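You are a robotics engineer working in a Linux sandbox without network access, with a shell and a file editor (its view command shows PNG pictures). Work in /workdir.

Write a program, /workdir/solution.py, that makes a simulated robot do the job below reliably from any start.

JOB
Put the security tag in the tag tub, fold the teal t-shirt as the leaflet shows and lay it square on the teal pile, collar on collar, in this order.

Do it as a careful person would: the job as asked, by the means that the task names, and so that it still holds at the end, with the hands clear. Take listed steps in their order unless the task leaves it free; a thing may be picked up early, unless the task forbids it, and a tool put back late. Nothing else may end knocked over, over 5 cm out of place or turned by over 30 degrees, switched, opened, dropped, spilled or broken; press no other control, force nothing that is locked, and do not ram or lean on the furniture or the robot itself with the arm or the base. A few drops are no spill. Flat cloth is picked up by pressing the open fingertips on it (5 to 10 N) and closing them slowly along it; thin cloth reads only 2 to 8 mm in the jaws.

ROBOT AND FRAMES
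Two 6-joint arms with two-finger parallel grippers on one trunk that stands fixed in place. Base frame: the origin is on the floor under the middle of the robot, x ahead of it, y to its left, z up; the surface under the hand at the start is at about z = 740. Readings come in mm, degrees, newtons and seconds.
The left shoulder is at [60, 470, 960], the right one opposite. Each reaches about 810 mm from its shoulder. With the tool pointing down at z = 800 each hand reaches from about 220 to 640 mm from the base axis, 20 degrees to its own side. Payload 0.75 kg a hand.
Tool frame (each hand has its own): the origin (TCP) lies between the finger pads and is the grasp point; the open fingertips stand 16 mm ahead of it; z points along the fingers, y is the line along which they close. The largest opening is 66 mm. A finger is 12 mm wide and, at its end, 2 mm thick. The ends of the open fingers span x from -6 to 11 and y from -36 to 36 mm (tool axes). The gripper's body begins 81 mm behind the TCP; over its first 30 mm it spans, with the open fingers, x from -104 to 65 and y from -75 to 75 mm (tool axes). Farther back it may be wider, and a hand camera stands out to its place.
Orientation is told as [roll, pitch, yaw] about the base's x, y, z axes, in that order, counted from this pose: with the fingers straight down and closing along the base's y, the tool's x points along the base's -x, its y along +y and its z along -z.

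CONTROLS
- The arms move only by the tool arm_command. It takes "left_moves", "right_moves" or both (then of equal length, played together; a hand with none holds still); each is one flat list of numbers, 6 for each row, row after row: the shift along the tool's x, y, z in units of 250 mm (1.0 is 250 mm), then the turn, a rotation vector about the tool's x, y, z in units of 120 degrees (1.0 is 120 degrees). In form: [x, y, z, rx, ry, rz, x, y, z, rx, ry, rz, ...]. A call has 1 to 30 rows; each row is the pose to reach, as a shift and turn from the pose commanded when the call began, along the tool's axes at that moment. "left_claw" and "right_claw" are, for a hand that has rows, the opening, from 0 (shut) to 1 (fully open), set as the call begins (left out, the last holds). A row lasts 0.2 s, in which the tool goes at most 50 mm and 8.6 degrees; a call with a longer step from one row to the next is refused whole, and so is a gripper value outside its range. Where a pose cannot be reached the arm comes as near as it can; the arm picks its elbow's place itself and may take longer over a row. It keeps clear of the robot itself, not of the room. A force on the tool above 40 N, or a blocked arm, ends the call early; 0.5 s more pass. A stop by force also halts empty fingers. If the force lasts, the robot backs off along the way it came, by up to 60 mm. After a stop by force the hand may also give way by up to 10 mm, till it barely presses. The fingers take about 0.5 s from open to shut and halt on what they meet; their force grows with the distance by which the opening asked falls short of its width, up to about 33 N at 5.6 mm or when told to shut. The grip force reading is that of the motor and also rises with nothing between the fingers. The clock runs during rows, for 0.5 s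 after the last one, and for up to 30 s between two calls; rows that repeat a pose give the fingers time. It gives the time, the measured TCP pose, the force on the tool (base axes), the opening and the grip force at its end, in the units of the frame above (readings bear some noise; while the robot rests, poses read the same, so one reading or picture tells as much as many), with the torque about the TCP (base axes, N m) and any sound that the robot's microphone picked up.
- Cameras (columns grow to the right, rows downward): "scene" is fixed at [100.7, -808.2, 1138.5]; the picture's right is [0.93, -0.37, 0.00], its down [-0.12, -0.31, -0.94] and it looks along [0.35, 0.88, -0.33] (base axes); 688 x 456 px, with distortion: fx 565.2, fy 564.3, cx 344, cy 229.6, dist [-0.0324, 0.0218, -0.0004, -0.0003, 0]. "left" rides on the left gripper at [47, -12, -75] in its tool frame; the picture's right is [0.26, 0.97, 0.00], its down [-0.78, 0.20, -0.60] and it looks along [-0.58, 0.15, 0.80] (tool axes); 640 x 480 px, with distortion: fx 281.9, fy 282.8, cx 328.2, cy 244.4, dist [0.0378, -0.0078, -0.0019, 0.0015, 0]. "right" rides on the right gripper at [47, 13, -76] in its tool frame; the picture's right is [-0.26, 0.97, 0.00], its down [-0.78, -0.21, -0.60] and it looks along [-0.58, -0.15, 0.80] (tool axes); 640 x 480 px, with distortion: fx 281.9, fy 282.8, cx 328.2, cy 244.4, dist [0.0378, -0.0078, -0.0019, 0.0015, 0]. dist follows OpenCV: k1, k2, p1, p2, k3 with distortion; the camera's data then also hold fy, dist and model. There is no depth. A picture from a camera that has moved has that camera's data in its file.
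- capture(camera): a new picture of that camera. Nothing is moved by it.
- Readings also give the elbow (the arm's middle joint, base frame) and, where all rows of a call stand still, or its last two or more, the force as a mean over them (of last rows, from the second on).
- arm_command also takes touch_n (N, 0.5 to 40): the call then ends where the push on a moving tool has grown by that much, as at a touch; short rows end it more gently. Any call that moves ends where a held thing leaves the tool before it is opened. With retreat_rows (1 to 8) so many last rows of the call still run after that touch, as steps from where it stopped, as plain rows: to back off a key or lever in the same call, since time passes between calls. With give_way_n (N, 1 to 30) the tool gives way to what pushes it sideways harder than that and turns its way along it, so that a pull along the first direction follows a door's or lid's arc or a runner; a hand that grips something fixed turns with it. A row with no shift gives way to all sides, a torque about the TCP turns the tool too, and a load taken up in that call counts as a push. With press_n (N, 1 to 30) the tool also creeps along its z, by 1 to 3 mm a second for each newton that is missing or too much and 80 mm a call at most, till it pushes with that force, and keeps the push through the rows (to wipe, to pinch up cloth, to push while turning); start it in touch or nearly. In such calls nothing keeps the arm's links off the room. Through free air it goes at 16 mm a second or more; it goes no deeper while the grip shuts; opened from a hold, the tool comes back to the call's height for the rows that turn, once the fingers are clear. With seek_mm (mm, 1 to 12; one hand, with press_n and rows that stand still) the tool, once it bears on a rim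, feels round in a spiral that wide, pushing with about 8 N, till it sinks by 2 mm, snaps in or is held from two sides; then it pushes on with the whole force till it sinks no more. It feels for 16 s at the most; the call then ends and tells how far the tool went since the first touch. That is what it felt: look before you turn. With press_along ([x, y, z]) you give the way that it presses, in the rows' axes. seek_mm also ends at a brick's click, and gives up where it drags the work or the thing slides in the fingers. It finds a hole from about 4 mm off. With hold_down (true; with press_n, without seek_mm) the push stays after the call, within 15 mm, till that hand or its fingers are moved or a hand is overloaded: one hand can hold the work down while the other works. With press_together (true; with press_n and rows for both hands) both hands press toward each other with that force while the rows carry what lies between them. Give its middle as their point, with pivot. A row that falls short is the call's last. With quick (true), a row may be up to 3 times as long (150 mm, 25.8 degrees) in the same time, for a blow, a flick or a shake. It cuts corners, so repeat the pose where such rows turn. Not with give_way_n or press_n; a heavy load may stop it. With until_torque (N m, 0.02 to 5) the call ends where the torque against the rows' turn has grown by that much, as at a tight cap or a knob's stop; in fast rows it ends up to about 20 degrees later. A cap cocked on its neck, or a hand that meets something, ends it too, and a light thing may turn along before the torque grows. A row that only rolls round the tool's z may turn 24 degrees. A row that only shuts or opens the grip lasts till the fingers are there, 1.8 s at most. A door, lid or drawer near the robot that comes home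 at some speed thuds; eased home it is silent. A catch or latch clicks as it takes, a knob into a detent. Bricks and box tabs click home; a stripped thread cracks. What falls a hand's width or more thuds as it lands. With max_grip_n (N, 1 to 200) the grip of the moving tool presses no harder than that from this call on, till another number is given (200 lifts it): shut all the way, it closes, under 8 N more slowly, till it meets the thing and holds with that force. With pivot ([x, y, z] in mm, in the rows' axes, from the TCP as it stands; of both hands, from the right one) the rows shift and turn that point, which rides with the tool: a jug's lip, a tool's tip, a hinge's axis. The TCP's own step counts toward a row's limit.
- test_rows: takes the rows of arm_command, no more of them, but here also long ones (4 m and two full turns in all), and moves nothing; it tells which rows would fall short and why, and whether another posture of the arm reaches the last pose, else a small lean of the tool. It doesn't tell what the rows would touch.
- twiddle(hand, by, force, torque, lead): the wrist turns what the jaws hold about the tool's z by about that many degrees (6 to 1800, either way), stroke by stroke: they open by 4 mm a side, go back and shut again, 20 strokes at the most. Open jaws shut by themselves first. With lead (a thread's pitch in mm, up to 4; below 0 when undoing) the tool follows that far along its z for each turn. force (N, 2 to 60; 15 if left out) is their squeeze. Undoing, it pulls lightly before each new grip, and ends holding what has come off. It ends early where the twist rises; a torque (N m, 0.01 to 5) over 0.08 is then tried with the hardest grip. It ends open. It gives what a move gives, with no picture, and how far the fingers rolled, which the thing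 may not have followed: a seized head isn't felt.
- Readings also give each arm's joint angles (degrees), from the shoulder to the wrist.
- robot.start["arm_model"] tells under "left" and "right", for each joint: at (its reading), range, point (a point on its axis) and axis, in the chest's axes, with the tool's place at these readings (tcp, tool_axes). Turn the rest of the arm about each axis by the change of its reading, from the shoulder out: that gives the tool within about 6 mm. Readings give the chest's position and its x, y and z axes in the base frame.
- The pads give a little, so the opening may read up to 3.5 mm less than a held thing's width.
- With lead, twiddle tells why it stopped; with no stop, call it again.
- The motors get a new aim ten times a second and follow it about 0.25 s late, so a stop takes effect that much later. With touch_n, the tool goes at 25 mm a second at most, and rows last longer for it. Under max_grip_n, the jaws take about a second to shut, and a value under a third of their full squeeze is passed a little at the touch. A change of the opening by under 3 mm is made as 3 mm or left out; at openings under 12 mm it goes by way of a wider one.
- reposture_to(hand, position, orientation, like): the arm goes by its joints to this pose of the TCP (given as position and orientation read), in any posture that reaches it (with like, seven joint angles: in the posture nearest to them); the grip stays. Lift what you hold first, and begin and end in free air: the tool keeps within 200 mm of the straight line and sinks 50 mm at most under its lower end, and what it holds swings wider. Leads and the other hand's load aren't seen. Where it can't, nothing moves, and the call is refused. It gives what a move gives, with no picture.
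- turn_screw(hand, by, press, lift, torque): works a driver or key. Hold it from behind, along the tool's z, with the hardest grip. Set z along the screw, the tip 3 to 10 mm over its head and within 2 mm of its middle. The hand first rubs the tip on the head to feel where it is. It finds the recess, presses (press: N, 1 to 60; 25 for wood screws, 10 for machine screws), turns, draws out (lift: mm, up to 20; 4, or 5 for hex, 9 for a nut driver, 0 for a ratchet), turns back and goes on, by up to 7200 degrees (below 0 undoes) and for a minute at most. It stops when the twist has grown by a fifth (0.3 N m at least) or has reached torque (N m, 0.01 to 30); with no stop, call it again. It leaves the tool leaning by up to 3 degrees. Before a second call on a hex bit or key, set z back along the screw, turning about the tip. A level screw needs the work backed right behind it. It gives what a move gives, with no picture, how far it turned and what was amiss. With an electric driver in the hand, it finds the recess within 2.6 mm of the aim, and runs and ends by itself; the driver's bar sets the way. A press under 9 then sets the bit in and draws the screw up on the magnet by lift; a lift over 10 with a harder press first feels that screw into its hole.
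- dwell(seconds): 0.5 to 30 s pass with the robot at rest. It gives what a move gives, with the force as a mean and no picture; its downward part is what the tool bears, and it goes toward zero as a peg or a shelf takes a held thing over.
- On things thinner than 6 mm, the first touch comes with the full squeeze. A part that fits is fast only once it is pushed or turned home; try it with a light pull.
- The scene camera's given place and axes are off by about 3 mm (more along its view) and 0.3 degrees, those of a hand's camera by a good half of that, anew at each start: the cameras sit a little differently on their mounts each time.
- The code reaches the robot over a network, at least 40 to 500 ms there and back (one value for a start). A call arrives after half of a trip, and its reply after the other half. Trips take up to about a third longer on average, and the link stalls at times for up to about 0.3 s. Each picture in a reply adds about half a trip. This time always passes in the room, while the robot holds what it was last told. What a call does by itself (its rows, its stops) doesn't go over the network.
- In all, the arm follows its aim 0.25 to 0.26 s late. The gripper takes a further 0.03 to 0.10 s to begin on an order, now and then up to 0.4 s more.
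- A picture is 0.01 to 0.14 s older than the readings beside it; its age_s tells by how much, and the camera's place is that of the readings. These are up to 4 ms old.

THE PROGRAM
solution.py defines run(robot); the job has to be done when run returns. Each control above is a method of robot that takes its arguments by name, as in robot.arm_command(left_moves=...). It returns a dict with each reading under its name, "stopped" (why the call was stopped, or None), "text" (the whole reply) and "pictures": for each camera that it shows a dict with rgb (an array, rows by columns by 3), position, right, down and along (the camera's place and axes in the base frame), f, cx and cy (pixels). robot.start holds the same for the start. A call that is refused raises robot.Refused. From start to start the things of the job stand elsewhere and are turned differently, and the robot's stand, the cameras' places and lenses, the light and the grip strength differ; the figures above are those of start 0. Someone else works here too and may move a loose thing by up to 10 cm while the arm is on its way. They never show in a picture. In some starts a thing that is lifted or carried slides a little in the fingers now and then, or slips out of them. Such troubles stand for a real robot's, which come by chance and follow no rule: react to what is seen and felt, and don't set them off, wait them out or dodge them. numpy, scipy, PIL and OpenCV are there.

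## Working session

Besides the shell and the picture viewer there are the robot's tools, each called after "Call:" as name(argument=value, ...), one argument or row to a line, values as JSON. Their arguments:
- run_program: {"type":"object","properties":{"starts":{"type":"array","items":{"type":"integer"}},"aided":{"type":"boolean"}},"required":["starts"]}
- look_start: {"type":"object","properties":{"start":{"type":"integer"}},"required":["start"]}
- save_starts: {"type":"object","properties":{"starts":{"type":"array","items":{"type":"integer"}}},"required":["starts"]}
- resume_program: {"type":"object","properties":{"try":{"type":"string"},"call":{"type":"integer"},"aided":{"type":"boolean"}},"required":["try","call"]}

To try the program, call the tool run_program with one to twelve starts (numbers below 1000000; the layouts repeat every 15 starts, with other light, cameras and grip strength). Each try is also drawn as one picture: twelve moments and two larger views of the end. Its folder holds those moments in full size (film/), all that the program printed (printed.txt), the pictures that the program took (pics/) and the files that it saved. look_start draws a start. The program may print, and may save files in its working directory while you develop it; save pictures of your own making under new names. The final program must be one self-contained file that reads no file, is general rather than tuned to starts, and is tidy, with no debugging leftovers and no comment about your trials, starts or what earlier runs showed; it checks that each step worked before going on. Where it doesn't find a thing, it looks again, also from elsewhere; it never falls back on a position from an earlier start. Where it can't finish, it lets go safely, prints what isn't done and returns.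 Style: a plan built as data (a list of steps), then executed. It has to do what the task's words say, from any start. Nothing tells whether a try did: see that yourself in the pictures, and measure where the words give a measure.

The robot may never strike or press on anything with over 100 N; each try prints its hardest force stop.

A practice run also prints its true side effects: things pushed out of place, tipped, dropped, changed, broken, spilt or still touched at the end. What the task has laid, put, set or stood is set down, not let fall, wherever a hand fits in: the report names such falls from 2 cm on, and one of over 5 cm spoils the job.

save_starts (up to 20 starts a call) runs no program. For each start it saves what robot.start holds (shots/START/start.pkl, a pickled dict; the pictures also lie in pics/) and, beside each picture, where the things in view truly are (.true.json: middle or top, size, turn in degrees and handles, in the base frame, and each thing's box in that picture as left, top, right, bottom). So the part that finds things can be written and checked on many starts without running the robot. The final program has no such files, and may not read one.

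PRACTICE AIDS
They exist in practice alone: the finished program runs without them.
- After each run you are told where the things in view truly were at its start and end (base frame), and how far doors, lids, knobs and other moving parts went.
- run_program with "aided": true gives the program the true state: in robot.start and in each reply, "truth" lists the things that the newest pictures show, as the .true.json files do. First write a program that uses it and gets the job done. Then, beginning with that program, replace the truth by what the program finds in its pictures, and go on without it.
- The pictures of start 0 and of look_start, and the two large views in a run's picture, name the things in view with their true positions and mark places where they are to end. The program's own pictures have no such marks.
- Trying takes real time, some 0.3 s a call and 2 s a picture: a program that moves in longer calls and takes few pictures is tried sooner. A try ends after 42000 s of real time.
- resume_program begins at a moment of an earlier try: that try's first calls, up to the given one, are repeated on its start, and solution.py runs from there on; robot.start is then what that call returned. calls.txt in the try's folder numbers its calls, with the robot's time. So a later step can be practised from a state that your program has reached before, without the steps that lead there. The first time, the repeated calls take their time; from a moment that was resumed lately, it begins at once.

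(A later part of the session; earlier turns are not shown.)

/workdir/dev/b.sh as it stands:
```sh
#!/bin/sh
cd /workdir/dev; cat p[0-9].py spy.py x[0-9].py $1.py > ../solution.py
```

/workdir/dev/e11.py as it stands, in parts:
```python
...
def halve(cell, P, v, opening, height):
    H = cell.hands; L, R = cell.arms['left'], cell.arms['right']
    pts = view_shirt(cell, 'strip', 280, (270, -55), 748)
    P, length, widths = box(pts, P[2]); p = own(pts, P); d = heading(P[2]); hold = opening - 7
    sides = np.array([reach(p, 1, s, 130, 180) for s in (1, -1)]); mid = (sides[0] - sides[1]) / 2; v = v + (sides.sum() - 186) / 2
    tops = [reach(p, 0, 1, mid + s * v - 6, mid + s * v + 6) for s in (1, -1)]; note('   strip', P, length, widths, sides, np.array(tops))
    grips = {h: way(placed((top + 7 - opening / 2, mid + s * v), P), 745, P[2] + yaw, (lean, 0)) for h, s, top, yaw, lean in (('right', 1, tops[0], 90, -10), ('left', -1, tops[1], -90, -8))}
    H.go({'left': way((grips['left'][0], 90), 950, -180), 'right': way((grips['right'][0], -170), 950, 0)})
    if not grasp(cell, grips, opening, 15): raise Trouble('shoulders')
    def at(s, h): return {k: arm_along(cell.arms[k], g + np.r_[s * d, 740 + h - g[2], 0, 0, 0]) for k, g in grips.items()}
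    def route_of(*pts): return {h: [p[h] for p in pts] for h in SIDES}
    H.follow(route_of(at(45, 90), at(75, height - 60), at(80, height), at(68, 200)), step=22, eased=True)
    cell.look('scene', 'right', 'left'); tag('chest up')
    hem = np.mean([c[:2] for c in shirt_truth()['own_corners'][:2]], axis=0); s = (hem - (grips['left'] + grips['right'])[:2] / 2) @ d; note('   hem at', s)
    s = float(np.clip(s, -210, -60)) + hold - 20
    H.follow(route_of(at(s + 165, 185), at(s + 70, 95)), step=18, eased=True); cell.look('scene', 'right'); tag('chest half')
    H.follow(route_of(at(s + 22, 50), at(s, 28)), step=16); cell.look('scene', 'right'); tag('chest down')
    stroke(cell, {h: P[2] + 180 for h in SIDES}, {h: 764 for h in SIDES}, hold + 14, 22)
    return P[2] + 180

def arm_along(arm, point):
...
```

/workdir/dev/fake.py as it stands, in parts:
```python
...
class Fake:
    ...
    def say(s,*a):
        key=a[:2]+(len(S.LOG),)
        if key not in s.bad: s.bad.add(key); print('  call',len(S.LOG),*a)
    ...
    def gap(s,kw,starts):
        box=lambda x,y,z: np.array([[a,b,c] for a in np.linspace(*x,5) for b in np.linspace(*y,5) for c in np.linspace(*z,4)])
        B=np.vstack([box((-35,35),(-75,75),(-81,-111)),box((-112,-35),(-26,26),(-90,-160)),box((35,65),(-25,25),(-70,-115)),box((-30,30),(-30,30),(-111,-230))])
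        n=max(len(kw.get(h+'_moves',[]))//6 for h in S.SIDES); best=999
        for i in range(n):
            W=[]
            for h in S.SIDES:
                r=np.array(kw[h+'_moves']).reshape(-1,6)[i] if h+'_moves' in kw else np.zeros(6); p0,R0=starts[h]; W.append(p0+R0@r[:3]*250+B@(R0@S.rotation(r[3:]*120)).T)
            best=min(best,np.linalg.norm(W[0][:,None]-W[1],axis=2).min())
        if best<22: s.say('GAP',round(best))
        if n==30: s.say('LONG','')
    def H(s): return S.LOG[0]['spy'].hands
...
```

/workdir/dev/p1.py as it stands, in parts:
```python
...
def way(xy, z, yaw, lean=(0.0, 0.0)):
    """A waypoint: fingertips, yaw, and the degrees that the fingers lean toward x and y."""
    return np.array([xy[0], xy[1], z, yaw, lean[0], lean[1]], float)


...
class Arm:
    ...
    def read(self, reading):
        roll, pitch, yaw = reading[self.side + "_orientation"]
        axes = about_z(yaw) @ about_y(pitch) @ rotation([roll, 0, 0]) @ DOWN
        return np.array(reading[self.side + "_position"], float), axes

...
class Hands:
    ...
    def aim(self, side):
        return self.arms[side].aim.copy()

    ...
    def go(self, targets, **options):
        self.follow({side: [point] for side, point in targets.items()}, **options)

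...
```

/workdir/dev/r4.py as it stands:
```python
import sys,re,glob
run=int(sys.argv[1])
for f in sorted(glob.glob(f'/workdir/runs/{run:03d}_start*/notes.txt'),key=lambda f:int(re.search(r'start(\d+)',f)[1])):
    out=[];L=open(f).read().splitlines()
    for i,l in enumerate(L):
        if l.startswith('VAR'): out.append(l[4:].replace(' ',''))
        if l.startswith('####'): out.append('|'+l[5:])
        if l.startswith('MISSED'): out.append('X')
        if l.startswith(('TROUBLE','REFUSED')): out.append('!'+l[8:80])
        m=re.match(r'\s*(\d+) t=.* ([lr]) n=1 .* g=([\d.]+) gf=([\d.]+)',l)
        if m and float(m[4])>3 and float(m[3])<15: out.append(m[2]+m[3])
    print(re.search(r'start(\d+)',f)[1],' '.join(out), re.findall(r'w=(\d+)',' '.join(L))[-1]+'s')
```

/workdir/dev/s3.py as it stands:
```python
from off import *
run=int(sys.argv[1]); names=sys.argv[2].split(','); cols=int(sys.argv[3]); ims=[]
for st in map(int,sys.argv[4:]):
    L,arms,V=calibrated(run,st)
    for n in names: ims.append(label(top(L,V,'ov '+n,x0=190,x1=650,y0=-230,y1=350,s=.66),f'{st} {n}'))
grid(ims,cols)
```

```bash
cd /workdir && python3 - <<'E'
s=open('dev/e11.py').read()
s=s.replace("    return P[2] + 180\n","    H.go({'left': H.aim('left') + [30, 170, 90, 0, 8, 0], 'right': way((420, -120), 940, 0)})\n    return P[2] + 180\n")
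open('dev/e11.py','w').write(s)
s=open('dev/fake.py').read()
s=s.replace("""            best=min(best,np.linalg.norm(W[0][:,None]-W[1],axis=2).min())
        if best<22: s.say('GAP',round(best))""","""            D=np.linalg.norm(W[0][:,None]-W[1],axis=2)
            if D.min()<best: best=D.min(); k=np.unravel_index(D.argmin(),D.shape)
        if best<15 and len(S.LOG)>8: s.say('GAP',round(best),[('rail','blob','knob','wrist')[j//100] for j in k],W[0][k[0]].round())""")
open('dev/fake.py','w').write(s)
E
dev/b.sh e11 && timeout 550 python3 dev/fake.py 0 2 4 7 9 12 13 2>&1 | tail -60; sed -n '/ov strip/,/chest down/p' /tmp/fk/notes.txt | cut -c1-100
```

```text
  call 68 GAP 13 ['knob', 'knob'] [352.  74. 927.]
0 cpu 3.6 []  96 t=153.4 w=
  call 57 GAP 14 ['knob', 'knob'] [ 345. -137. 1023.]
  call 61 GAP 11 ['knob', 'knob'] [354. -53. 928.]
  call 64 GAP 11 ['knob', 'knob'] [355.  53. 856.]
  call 67 GAP 14 ['knob', 'knob'] [355.  28. 856.]
  call 68 GAP 3 ['knob', 'knob'] [360.  74. 942.]
2 cpu 3.5 []  96 t=151.2 w=
  call 57 GAP 14 ['knob', 'knob'] [ 345. -137. 1023.]
  call 61 GAP 11 ['knob', 'knob'] [354. -53. 928.]
  call 64 GAP 11 ['knob', 'knob'] [355.  53. 856.]
  call 67 GAP 14 ['knob', 'knob'] [355.  28. 856.]
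  call 68 GAP 3 ['knob', 'knob'] [360.  74. 942.]
4 cpu 3.9 []  96 t=159.4 w=
  call 57 GAP 14 ['knob', 'knob'] [ 345. -139. 1022.]
  call 61 GAP 13 ['knob', 'knob'] [353. -33. 921.]
  call 64 GAP 11 ['knob', 'knob'] [356.  61. 856.]
  call 67 GAP 14 ['knob', 'knob'] [356.  24. 871.]
  call 68 GAP 3 ['knob', 'knob'] [360.  74. 942.]
7 cpu 3.5 []  96 t=152.2 w=
  call 57 GAP 14 ['knob', 'knob'] [ 345. -139. 1022.]
  call 61 GAP 13 ['knob', 'knob'] [353. -33. 921.]
  call 64 GAP 11 ['knob', 'knob'] [356.  61. 856.]
  call 67 GAP 14 ['knob', 'knob'] [356.  24. 871.]
  call 68 GAP 3 ['knob', 'knob'] [360.  74. 942.]
9 cpu 3.3 []  96 t=151.8 w=
  call 68 GAP 12 ['knob', 'knob'] [352.  74. 927.]
12 cpu 3.2 []  96 t=150.6 w=
  call 68 GAP 14 ['knob', 'knob'] [352.  74. 927.]
13 cpu 4.1 []  96 t=158.0 w=
```

```bash
cd /workdir && python3 - <<'E'
s=open('dev/e11.py').read()
s=s.replace("H.go({'left': H.aim('left') + [30, 170, 90, 0, 8, 0], 'right': way((420, -120), 940, 0)})","H.go({'left': H.aim('left') + [10, 170, 90, 0, 0, 0], 'right': way((440, -120), 940, 0, (-14, 0))})")
s=s.replace("90, -10), ('left', -1, tops[1], -90, -8))","90, -15), ('left', -1, tops[1], -90, -7))")
open('dev/e11.py','w').write(s)
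E
dev/b.sh e11 && for t in -17 28; do TURN=$t timeout 550 python3 dev/fake.py 0 2 4 7 9 12 13 2>&1 | tail -60; done; sed -n '/ov strip/,/chest down/p' /tmp/fk/notes.txt | cut -c1-100
```

```text
0 cpu 3.5 []  96 t=153.4 w=
  call 68 GAP 11 ['knob', 'knob'] [357.  73. 928.]
2 cpu 3.3 []  96 t=151.2 w=
  call 68 GAP 11 ['knob', 'knob'] [357.  73. 928.]
4 cpu 3.7 []  96 t=159.0 w=
  call 68 GAP 13 ['knob', 'knob'] [357.  73. 928.]
7 cpu 3.3 []  96 t=151.0 w=
  call 68 GAP 13 ['knob', 'knob'] [357.  73. 928.]
9 cpu 3.4 []  96 t=150.6 w=
12 cpu 3.3 []  96 t=150.2 w=
13 cpu 3.5 []  96 t=157.6 w=
0 cpu 3.4 []  96 t=152.6 w=
  call 68 GAP 11 ['knob', 'knob'] [357.  73. 928.]
2 cpu 3.4 []  96 t=150.2 w=
  call 68 GAP 11 ['knob', 'knob'] [357.  73. 928.]
4 cpu 3.6 []  96 t=158.8 w=
  call 68 GAP 13 ['knob', 'knob'] [357.  73. 928.]
7 cpu 3.2 []  96 t=150.4 w=
  call 68 GAP 13 ['knob', 'knob'] [357.  73. 928.]
9 cpu 3.3 []  96 t=150.8 w=
12 cpu 3.3 []  96 t=150.2 w=
13 cpu 4.0 []  96 t=157.4 w=
```

Call:
run_program(
  starts=[0,1,2,3,4,5,6,7,8,9,12,13],
  aided=true,
)

```text
start 0: the program ran to its end; ended at 216 s after 122 calls; force stops 0; side effects: none; picture: runs/012_start0/film.png
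truly, at the start (base frame, mm): security tag middle [411.0, 321.0, 751.0], turned -129.0 degrees; tag tub top [371.0, -288.0, 744.0], turned -61.0 degrees; teal t-shirt middle [501.0, 142.0, 744.0], its own corners (two of the hem, then the upper outer ends) [[294.0, 305.0, 745.0], [593.0, 162.0, 747.0], [618.0, -115.0, 743.0], [543.0, 382.0, 741.0]], the middle of its top edge [666.0, 147.0, 742.0], 75% lying open; tag tub middle [371.0, -288.0, 760.0], turned -61.0 degrees; folded teal t-shirt middle [610.0, -310.0, 792.0], turned -62.0 degrees; folded teal t-shirt middle [612.0, -307.0, 771.0], turned -61.0 degrees; folded teal t-shirt middle [611.0, -316.0, 750.0], turned -64.0 degrees
truly, at the end (base frame, mm): security tag middle [372.0, -288.0, 755.0], turned 171.0 degrees; tag tub top [371.0, -288.0, 744.0], turned -61.0 degrees; teal t-shirt middle [599.0, -308.0, 815.0], its own corners (two of the hem, then the upper outer ends) [[549.0, -151.0, 742.0], [664.0, -275.0, 826.0], [619.0, -279.0, 816.0], [646.0, -338.0, 831.0]], the middle of its top edge [696.0, -272.0, 818.0], 27% lying open; tag tub middle [371.0, -288.0, 760.0], turned -61.0 degrees; folded teal t-shirt middle [610.0, -310.0, 792.0], turned -62.0 degrees; folded teal t-shirt middle [612.0, -307.0, 771.0], turned -61.0 degrees; folded teal t-shirt middle [611.0, -316.0, 750.0], turned -64.0 degrees; folding leaflet middle [851.0, 96.0, 873.0], turned -87.0 degrees

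start 1: the program ran to its end; ended at 243 s after 122 calls; force stops 0; side effects: none; picture: runs/012_start1/film.png
truly, at the start (base frame, mm): security tag middle [270.0, 297.0, 751.0], turned 86.0 degrees; tag tub top [343.0, -331.0, 744.0], turned -99.0 degrees; teal t-shirt middle [430.0, 76.0, 744.0], its own corners (two of the hem, then the upper outer ends) [[225.0, 241.0, 746.0], [522.0, 95.0, 747.0], [544.0, -182.0, 743.0], [474.0, 316.0, 741.0]], the middle of its top edge [596.0, 79.0, 742.0], 75% lying open; tag tub middle [343.0, -331.0, 760.0], turned -99.0 degrees; folded teal t-shirt middle [566.0, -370.0, 792.0], turned -75.0 degrees; folded teal t-shirt middle [571.0, -362.0, 771.0], turned -74.0 degrees; folded teal t-shirt middle [568.0, -368.0, 750.0], turned -76.0 degrees; folding leaflet middle [762.0, -4.0, 873.0], turned -89.0 degrees
truly, at the end (base frame, mm): teal t-shirt middle [547.0, -343.0, 806.0], its own corners (two of the hem, then the upper outer ends) [[580.0, -235.0, 742.0], [631.0, -328.0, 815.0], [592.0, -429.0, 820.0], [483.0, -224.0, 741.0]], the middle of its top edge [647.0, -328.0, 814.0], 30% lying open; folded teal t-shirt middle [566.0, -370.0, 792.0], turned -75.0 degrees; folded teal t-shirt middle [571.0, -362.0, 771.0], turned -74.0 degrees; tag tub middle [343.0, -331.0, 760.0], turned -99.0 degrees; folded teal t-shirt middle [568.0, -368.0, 750.0], turned -76.0 degrees; folding leaflet middle [762.0, -4.0, 873.0], turned -89.0 degrees

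start 2: the program ran to its end; ended at 203 s after 122 calls; force stops 0; side effects: none; picture: runs/012_start2/film.png
truly, at the start (base frame, mm): security tag middle [474.0, 412.0, 751.0], turned 11.0 degrees; tag tub top [327.0, -330.0, 744.0], turned -95.0 degrees; teal t-shirt middle [499.0, 60.0, 744.0], its own corners (two of the hem, then the upper outer ends) [[304.0, 239.0, 746.0], [592.0, 73.0, 747.0], [595.0, -205.0, 742.0], [559.0, 297.0, 741.0]], the middle of its top edge [664.0, 52.0, 742.0], 75% lying open; tag tub middle [327.0, -330.0, 760.0], turned -95.0 degrees
truly, at the end (base frame, mm): security tag middle [323.0, -329.0, 755.0], turned 39.0 degrees; teal t-shirt middle [483.0, -370.0, 801.0], its own corners (two of the hem, then the upper outer ends) [[446.0, -227.0, 757.0], [502.0, -270.0, 753.0], [496.0, -470.0, 816.0], [514.0, -427.0, 823.0]], the middle of its top edge [584.0, -420.0, 804.0], 32% lying open; folded teal t-shirt middle [515.0, -421.0, 792.0], turned -88.0 degrees; folded teal t-shirt middle [522.0, -413.0, 771.0], turned -87.0 degrees; tag tub middle [327.0, -330.0, 760.0], turned -95.0 degrees; folded teal t-shirt middle [517.0, -422.0, 750.0], turned -89.0 degrees; folding leaflet middle [811.0, -94.0, 873.0], turned -88.0 degrees

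start 3: the program ran to its end; ended at 199 s after 122 calls; force stops 0; side effects: none; picture: runs/012_start3/film.png
truly, at the start (base frame, mm): security tag middle [327.0, 425.0, 751.0], turned 36.0 degrees; tag tub top [269.0, -329.0, 744.0], turned -92.0 degrees; teal t-shirt middle [442.0, 114.0, 744.0], its own corners (two of the hem, then the upper outer ends) [[229.0, 269.0, 746.0], [533.0, 138.0, 747.0], [569.0, -137.0, 743.0], [474.0, 356.0, 741.0]], the middle of its top edge [607.0, 126.0, 742.0], 75% lying open; tag tub middle [269.0, -329.0, 760.0], turned -92.0 degrees; folded teal t-shirt middle [500.0, -337.0, 792.0], turned -68.0 degrees
truly, at the end (base frame, mm): security tag middle [263.0, -330.0, 755.0], turned 38.0 degrees; tag tub top [269.0, -329.0, 744.0], turned -92.0 degrees; teal t-shirt middle [450.0, -297.0, 799.0], its own corners (two of the hem, then the upper outer ends) [[449.0, -200.0, 749.0], [501.0, -206.0, 748.0], [462.0, -286.0, 824.0], [440.0, -233.0, 786.0]], the middle of its top edge [549.0, -309.0, 804.0], 27% lying open; folded teal t-shirt middle [500.0, -337.0, 792.0], turned -68.0 degrees; folded teal t-shirt middle [503.0, -334.0, 771.0], turned -67.0 degrees; tag tub middle [269.0, -329.0, 760.0], turned -92.0 degrees; folded teal t-shirt middle [501.0, -340.0, 750.0], turned -69.0 degrees; folding leaflet middle [815.0, -40.0, 873.0], turned -87.0 degrees

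start 4: the program ran to its end; ended at 205 s after 123 calls; force stops 0; side effects: none; picture: runs/012_start4/film.png
truly, at the start (base frame, mm): security tag middle [333.0, 396.0, 751.0], turned -28.0 degrees; tag tub top [350.0, -366.0, 744.0], turned -90.0 degrees; teal t-shirt middle [464.0, 99.0, 744.0], its own corners (two of the hem, then the upper outer ends) [[240.0, 238.0, 746.0], [554.0, 129.0, 747.0], [609.0, -143.0, 743.0], [479.0, 343.0, 741.0]], the middle of its top edge [628.0, 122.0, 742.0], 75% lying open; tag tub middle [350.0, -366.0, 760.0], turned -90.0 degrees; folded teal t-shirt middle [555.0, -357.0, 792.0], turned -73.0 degrees; folded teal t-shirt middle [560.0, -351.0, 771.0], turned -72.0 degrees; folded teal t-shirt middle [557.0, -356.0, 750.0], turned -74.0 degrees
truly, at the end (base frame, mm): security tag middle [347.0, -366.0, 755.0], turned 40.0 degrees; tag tub top [350.0, -366.0, 744.0], turned -90.0 degrees; teal t-shirt middle [570.0, -348.0, 827.0], its own corners (two of the hem, then the upper outer ends) [[654.0, -287.0, 809.0], [613.0, -345.0, 804.0], [621.0, -327.0, 830.0], [606.0, -359.0, 842.0]], the middle of its top edge [651.0, -325.0, 820.0], 23% lying open; folded teal t-shirt middle [555.0, -357.0, 792.0], turned -73.0 degrees; folded teal t-shirt middle [560.0, -351.0, 771.0], turned -72.0 degrees; folded teal t-shirt middle [557.0, -356.0, 750.0], turned -74.0 degrees; tag tub middle [350.0, -366.0, 760.0], turned -90.0 degrees; folding leaflet middle [762.0, 54.0, 873.0], turned -88.0 degrees

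start 5: the program ran to its end; ended at 244 s after 123 calls; force stops 0; side effects: none; picture: runs/012_start5/film.png
truly, at the start (base frame, mm): security tag middle [388.0, 349.0, 751.0], turned -172.0 degrees; tag tub top [242.0, -412.0, 744.0], turned -84.0 degrees; teal t-shirt middle [414.0, 80.0, 744.0], its own corners (two of the hem, then the upper outer ends) [[212.0, 250.0, 746.0], [506.0, 97.0, 747.0], [522.0, -181.0, 743.0], [463.0, 318.0, 741.0]], the middle of its top edge [579.0, 79.0, 742.0], 75% lying open; folded teal t-shirt middle [447.0, -402.0, 792.0], turned -76.0 degrees; folded teal t-shirt middle [452.0, -393.0, 771.0], turned -75.0 degrees; folded teal t-shirt middle [449.0, -399.0, 750.0], turned -77.0 degrees; tag tub middle [242.0, -412.0, 760.0], turned -84.0 degrees; folding leaflet middle [738.0, -92.0, 873.0], turned -89.0 degrees
truly, at the end (base frame, mm): security tag middle [245.0, -410.0, 755.0], turned 151.0 degrees; tag tub top [247.0, -410.0, 744.0], turned -83.0 degrees; teal t-shirt middle [461.0, -402.0, 824.0], its own corners (two of the hem, then the upper outer ends) [[535.0, -364.0, 816.0], [512.0, -371.0, 808.0], [578.0, -475.0, 766.0], [465.0, -387.0, 830.0]], the middle of its top edge [541.0, -377.0, 817.0], 26% lying open; folded teal t-shirt middle [447.0, -402.0, 792.0], turned -76.0 degrees; folded teal t-shirt middle [452.0, -393.0, 771.0], turned -75.0 degrees; folded teal t-shirt middle [449.0, -399.0, 750.0], turned -77.0 degrees; tag tub middle [247.0, -410.0, 760.0], turned -83.0 degrees; folding leaflet middle [738.0, -92.0, 873.0], turned -89.0 degrees

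start 6: the program ran to its end; ended at 129 s after 81 calls; force stops 0; side effects: wj tee is still touched; picture: runs/012_start6/film.png
truly, at the start (base frame, mm): security tag middle [329.0, 346.0, 751.0], turned -101.0 degrees; tag tub top [282.0, -323.0, 744.0], turned -103.0 degrees; teal t-shirt middle [478.0, 105.0, 744.0], its own corners (two of the hem, then the upper outer ends) [[244.0, 227.0, 746.0], [564.0, 141.0, 747.0], [640.0, -126.0, 743.0], [474.0, 349.0, 741.0]], the middle of its top edge [639.0, 140.0, 742.0], 75% lying open; tag tub middle [282.0, -323.0, 760.0], turned -103.0 degrees; folded teal t-shirt middle [491.0, -322.0, 792.0], turned -93.0 degrees; folded teal t-shirt middle [497.0, -319.0, 771.0], turned -92.0 degrees; folded teal t-shirt middle [491.0, -327.0, 750.0], turned -94.0 degrees
truly, at the end (base frame, mm): security tag middle [277.0, -323.0, 755.0], turned 26.0 degrees; tag tub top [282.0, -323.0, 744.0], turned -103.0 degrees; teal t-shirt middle [345.0, 83.0, 747.0], its own corners (two of the hem, then the upper outer ends) [[334.0, 299.0, 761.0], [409.0, 298.0, 751.0], [310.0, -9.0, 774.0], [377.0, -24.0, 745.0]], the middle of its top edge [333.0, -110.0, 742.0], 54% lying open; folded teal t-shirt middle [497.0, -319.0, 771.0], turned -92.0 degrees; folded teal t-shirt middle [491.0, -327.0, 750.0], turned -94.0 degrees; folded teal t-shirt middle [491.0, -322.0, 792.0], turned -93.0 degrees; tag tub middle [282.0, -323.0, 760.0], turned -103.0 degrees; folding leaflet middle [791.0, -53.0, 873.0], turned -96.0 degrees

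start 7: the program ran to its end; ended at 214 s after 123 calls; force stops 0; side effects: none; picture: runs/012_start7/film.png
truly, at the start (base frame, mm): security tag middle [335.0, 352.0, 751.0], turned 105.0 degrees; tag tub top [326.0, -330.0, 744.0], turned -89.0 degrees; teal t-shirt middle [489.0, 132.0, 744.0], its own corners (two of the hem, then the upper outer ends) [[277.0, 289.0, 746.0], [581.0, 155.0, 747.0], [613.0, -121.0, 742.0], [524.0, 374.0, 741.0]], the middle of its top edge [654.0, 142.0, 742.0], 75% lying open; tag tub middle [326.0, -330.0, 760.0], turned -89.0 degrees; folded teal t-shirt middle [558.0, -319.0, 792.0], turned -107.0 degrees; folded teal t-shirt middle [563.0, -319.0, 771.0], turned -106.0 degrees; folded teal t-shirt middle [556.0, -321.0, 750.0], turned -109.0 degrees
truly, at the end (base frame, mm): security tag middle [325.0, -330.0, 755.0], turned 142.0 degrees; tag tub top [326.0, -330.0, 744.0], turned -89.0 degrees; teal t-shirt middle [556.0, -286.0, 807.0], its own corners (two of the hem, then the upper outer ends) [[682.0, -246.0, 746.0], [631.0, -357.0, 809.0], [535.0, -368.0, 817.0], [555.0, -173.0, 741.0]], the middle of its top edge [633.0, -333.0, 820.0], 28% lying open; folded teal t-shirt middle [558.0, -319.0, 792.0], turned -107.0 degrees; folded teal t-shirt middle [563.0, -319.0, 771.0], turned -106.0 degrees; folding leaflet middle [842.0, -14.0, 873.0], turned -87.0 degrees; folded teal t-shirt middle [556.0, -321.0, 750.0], turned -109.0 degrees; tag tub middle [326.0, -330.0, 760.0], turned -89.0 degrees

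start 8: the program ran to its end; ended at 141 s after 92 calls; force stops 0; side effects: wj tee is still touched; picture: runs/012_start8/film.png
truly, at the start (base frame, mm): security tag middle [323.0, 376.0, 751.0], turned -35.0 degrees; tag tub top [300.0, -336.0, 744.0], turned -99.0 degrees; teal t-shirt middle [462.0, 107.0, 744.0], its own corners (two of the hem, then the upper outer ends) [[244.0, 255.0, 745.0], [553.0, 133.0, 747.0], [597.0, -142.0, 743.0], [487.0, 349.0, 741.0]], the middle of its top edge [627.0, 123.0, 742.0], 75% lying open; tag tub middle [300.0, -336.0, 760.0], turned -99.0 degrees; folded teal t-shirt middle [545.0, -309.0, 792.0], turned -88.0 degrees
truly, at the end (base frame, mm): security tag middle [297.0, -338.0, 755.0], turned 32.0 degrees; tag tub top [300.0, -336.0, 744.0], turned -99.0 degrees; teal t-shirt middle [355.0, 23.0, 754.0], its own corners (two of the hem, then the upper outer ends) [[346.0, 114.0, 757.0], [398.0, 109.0, 757.0], [438.0, 21.0, 754.0], [384.0, 34.0, 762.0]], the middle of its top edge [373.0, 89.0, 778.0], 25% lying open; folded teal t-shirt middle [552.0, -302.0, 771.0], turned -87.0 degrees; folded teal t-shirt middle [545.0, -309.0, 792.0], turned -88.0 degrees; folded teal t-shirt middle [546.0, -310.0, 750.0], turned -90.0 degrees; folding leaflet middle [826.0, -16.0, 873.0], turned -88.0 degrees; tag tub middle [300.0, -336.0, 760.0], turned -99.0 degrees

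start 9: the program ran to its end; ended at 229 s after 122 calls; force stops 0; side effects: none; picture: runs/012_start9/film.png
truly, at the start (base frame, mm): security tag middle [346.0, 301.0, 751.0], turned -79.0 degrees; tag tub top [260.0, -351.0, 744.0], turned -85.0 degrees; teal t-shirt middle [431.0, 35.0, 744.0], its own corners (two of the hem, then the upper outer ends) [[229.0, 204.0, 746.0], [524.0, 52.0, 747.0], [540.0, -226.0, 743.0], [481.0, 274.0, 741.0]], the middle of its top edge [597.0, 34.0, 742.0], 75% lying open; tag tub middle [260.0, -351.0, 760.0], turned -85.0 degrees; folded teal t-shirt middle [468.0, -371.0, 792.0], turned -71.0 degrees; folded teal t-shirt middle [472.0, -365.0, 771.0], turned -70.0 degrees
truly, at the end (base frame, mm): security tag middle [256.0, -346.0, 755.0], turned -38.0 degrees; teal t-shirt middle [450.0, -333.0, 805.0], its own corners (two of the hem, then the upper outer ends) [[504.0, -239.0, 742.0], [552.0, -351.0, 807.0], [468.0, -394.0, 826.0], [384.0, -247.0, 746.0]], the middle of its top edge [537.0, -311.0, 804.0], 29% lying open; folded teal t-shirt middle [468.0, -371.0, 792.0], turned -71.0 degrees; folded teal t-shirt middle [472.0, -365.0, 771.0], turned -70.0 degrees; tag tub middle [260.0, -351.0, 760.0], turned -85.0 degrees; folded teal t-shirt middle [469.0, -371.0, 750.0], turned -73.0 degrees; folding leaflet middle [708.0, 44.0, 873.0], turned -89.0 degrees

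start 12: the program crashed; ended at 28 s after 19 calls; force stops 0; side effects: none; picture: runs/012_start12/film.png
truly, at the start (base frame, mm): security tag middle [410.0, 323.0, 751.0], turned 26.0 degrees; tag tub top [264.0, -344.0, 744.0], turned -95.0 degrees; teal t-shirt middle [431.0, 1.0, 744.0], its own corners (two of the hem, then the upper outer ends) [[221.0, 162.0, 745.0], [522.0, 23.0, 747.0], [551.0, -254.0, 743.0], [469.0, 242.0, 741.0]], the middle of its top edge [596.0, 8.0, 742.0], 75% lying open; tag tub middle [264.0, -344.0, 760.0], turned -95.0 degrees; folded teal t-shirt middle [482.0, -482.0, 792.0], turned -73.0 degrees; folded teal t-shirt middle [486.0, -475.0, 771.0], turned -72.0 degrees
truly, at the end (base frame, mm): security tag middle [494.0, 294.0, 751.0], turned 30.0 degrees; teal t-shirt middle [431.0, 1.0, 744.0], its own corners (two of the hem, then the upper outer ends) [[221.0, 162.0, 745.0], [522.0, 23.0, 747.0], [551.0, -254.0, 743.0], [469.0, 242.0, 741.0]], the middle of its top edge [596.0, 8.0, 742.0], 75% lying open; tag tub middle [264.0, -344.0, 760.0], turned -95.0 degrees
Traceback (most recent call last):
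  File "solution.py", line 852, in run
    try: move_tag(cell)
         ~~~~~~~~^^^^^^
  File "solution.py", line 564, in move_tag
    note('tag', cell.tag.pose, cell.tag.support)
                ^^^^^^^^^^^^^
AttributeError: 'NoneType' object has no attribute 'pose'

start 13: the program ran to its end; ended at 250 s after 124 calls; force stops 0; side effects: none; picture: runs/012_start13/film.png
truly, at the start (base frame, mm): security tag middle [369.0, 287.0, 751.0], turned -70.0 degrees; teal t-shirt middle [419.0, 25.0, 744.0], its own corners (two of the hem, then the upper outer ends) [[209.0, 185.0, 746.0], [510.0, 47.0, 747.0], [539.0, -230.0, 743.0], [457.0, 266.0, 741.0]], the middle of its top edge [584.0, 33.0, 742.0], 76% lying open; folded teal t-shirt middle [460.0, -386.0, 792.0], turned -95.0 degrees; folded teal t-shirt middle [465.0, -384.0, 771.0], turned -94.0 degrees; folded teal t-shirt middle [459.0, -392.0, 750.0], turned -97.0 degrees; tag tub middle [227.0, -449.0, 760.0], turned -94.0 degrees; folding leaflet middle [766.0, 49.0, 873.0], turned -94.0 degrees
truly, at the end (base frame, mm): security tag middle [229.0, -449.0, 755.0], turned 38.0 degrees; tag tub top [236.0, -454.0, 744.0], turned -93.0 degrees; teal t-shirt middle [460.0, -389.0, 821.0], its own corners (two of the hem, then the upper outer ends) [[561.0, -307.0, 798.0], [547.0, -414.0, 815.0], [466.0, -468.0, 810.0], [577.0, -317.0, 799.0]], the middle of its top edge [532.0, -442.0, 837.0], 25% lying open; folded teal t-shirt middle [459.0, -386.0, 792.0], turned -95.0 degrees; folded teal t-shirt middle [465.0, -384.0, 771.0], turned -94.0 degrees; folded teal t-shirt middle [459.0, -392.0, 750.0], turned -97.0 degrees; folding leaflet middle [766.0, 49.0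, 873.0], turned -94.0 degrees; tag tub middle [236.0, -454.0, 760.0], turned -93.0 degrees
```

```bash
cd /workdir && python3 dev/r4.py 012 | cut -c1-330; sed -i 's/x0=190,x1=650,y0=-230,y1=350/x0=190,x1=650,y0=-210,y1=370/' dev/s3.py; python3 dev/s3.py 012 half,strip,packet 3 0 1 2 3 && cp dev/z.png dev/m0.png;  python3 dev/s3.py 012 half,strip,packet 3 4 5 7 9 13 && cp dev/z.png dev/m1.png
```

```text
0 0(('tip',70),(76,40,260),('side',56,20)) |ov drag |before l3.0 r3.0 |hang |laid |near down |ov half |before l2.8 r3.3 |far up |far down |ov strip |before l2.4 r2.2 |chest up |chest half |chest down |ov packet |before r8.0 |packet up |over pile |on pile |ov end |side 1900s
1 1(('seam',118),(76,40,260),('side',56,20)) |ov drag |before l3.2 r2.2 |hang |laid |near down |ov half |before l4.0 r4.3 |far up |far down |ov strip |before l4.0 r3.6 |chest up |chest half |chest down |ov packet |before r6.8 |packet up |over pile |on pile |ov end |side 1861s
2 2(('seam',70),(70,48,260),('side',66,20)) |ov drag |before l2.2 r1.9 |hang |laid |near down |ov half |before l3.4 r4.2 |far up |far down |ov strip |before l3.4 r2.6 |chest up |chest half |chest down |ov packet |before r8.2 |packet up |over pile |on pile |ov end |side 1816s
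3 3(('tip',30),(76,40,300),('side',44,20)) |ov drag |before l3.1 r3.1 |hang |laid |near down |ov half |before l2.7 r3.4 |far up |far down |ov strip |before l2.4 r2.0 |chest up |chest half |chest down |ov packet |before r3.4 |packet up |over pile |on pile |ov end |side 1574s
4 4(('seam',118),(70,48,300),('end',56,20)) |ov drag |before l3.4 r2.4 |hang |laid |near down |ov half |before l6.2 r4.1 |far up |far down |ov strip |before l4.3 r4.1 |chest up |chest half |chest down |ov packet |before r6.2 |packet up |over pile |on pile |ov end |side 1694s
5 5(('tip',70),(76,48,230),('end',56,20)) |ov drag |before l2.9 r3.1 |hang |laid |near down |ov half |before l2.9 r3.6 |far up |far down |ov strip |before l3.5 r2.2 |chest up |chest half |chest down |ov packet |before r5.0 |packet up |over pile |on pile |ov end |side 1929s
6 6(('seam',70),(76,34,260),('side',56,0)) |ov drag |before l2.9 r3.1 |hang |laid |near down |ov half |before l2.5 r3.5 |far up |far down |ov strip |before l0.0 r2.0 !shoulders 998s
7 7(('tip',30),(70,40,260),('side',66,0)) |ov drag |before l2.9 r3.1 l2.6 r2.9 |hang |laid |near down |ov half |before l2.9 r2.9 |far up |far down |ov strip |before l1.8 r1.8 |chest up |chest half |chest down |ov packet |before r7.0 |packet up |over pile |on pile |ov end |side 1812s
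8 8(('seam',118),(76,40,230),('end',66,20)) |ov drag |before l3.4 r2.1 |hang |laid |near down |ov half |before l2.9 r2.8 |far up |far down |ov strip |before l3.6 r3.4 |chest up |chest half |chest down !the right hand cannot reach [432. 122. 764.] 1136s
9 9(('tip',70),(70,40,300),('side',44,35)) |ov drag |before l3.1 r2.1 |hang |laid |near down |ov half |before l3.1 r3.8 |far up |far down |ov strip |before l3.1 r3.1 |chest up |chest half |chest down |ov packet |before r4.2 |packet up |over pile |on pile |ov end |side 1850s
12 12(('seam',70),(76,48,260),('side',56,35)) l0.0 47s
13 13(('seam',118),(76,34,260),('end',44,20)) |ov drag |before l3.0 r2.1 |hang |laid |near down |ov half |before l3.8 r3.5 |far up |far down |ov strip |before l3.0 r1.3 |chest up |chest half |chest down |ov packet |before r5.1 |packet up |over pile |on pile |ov end |side 1861s
```

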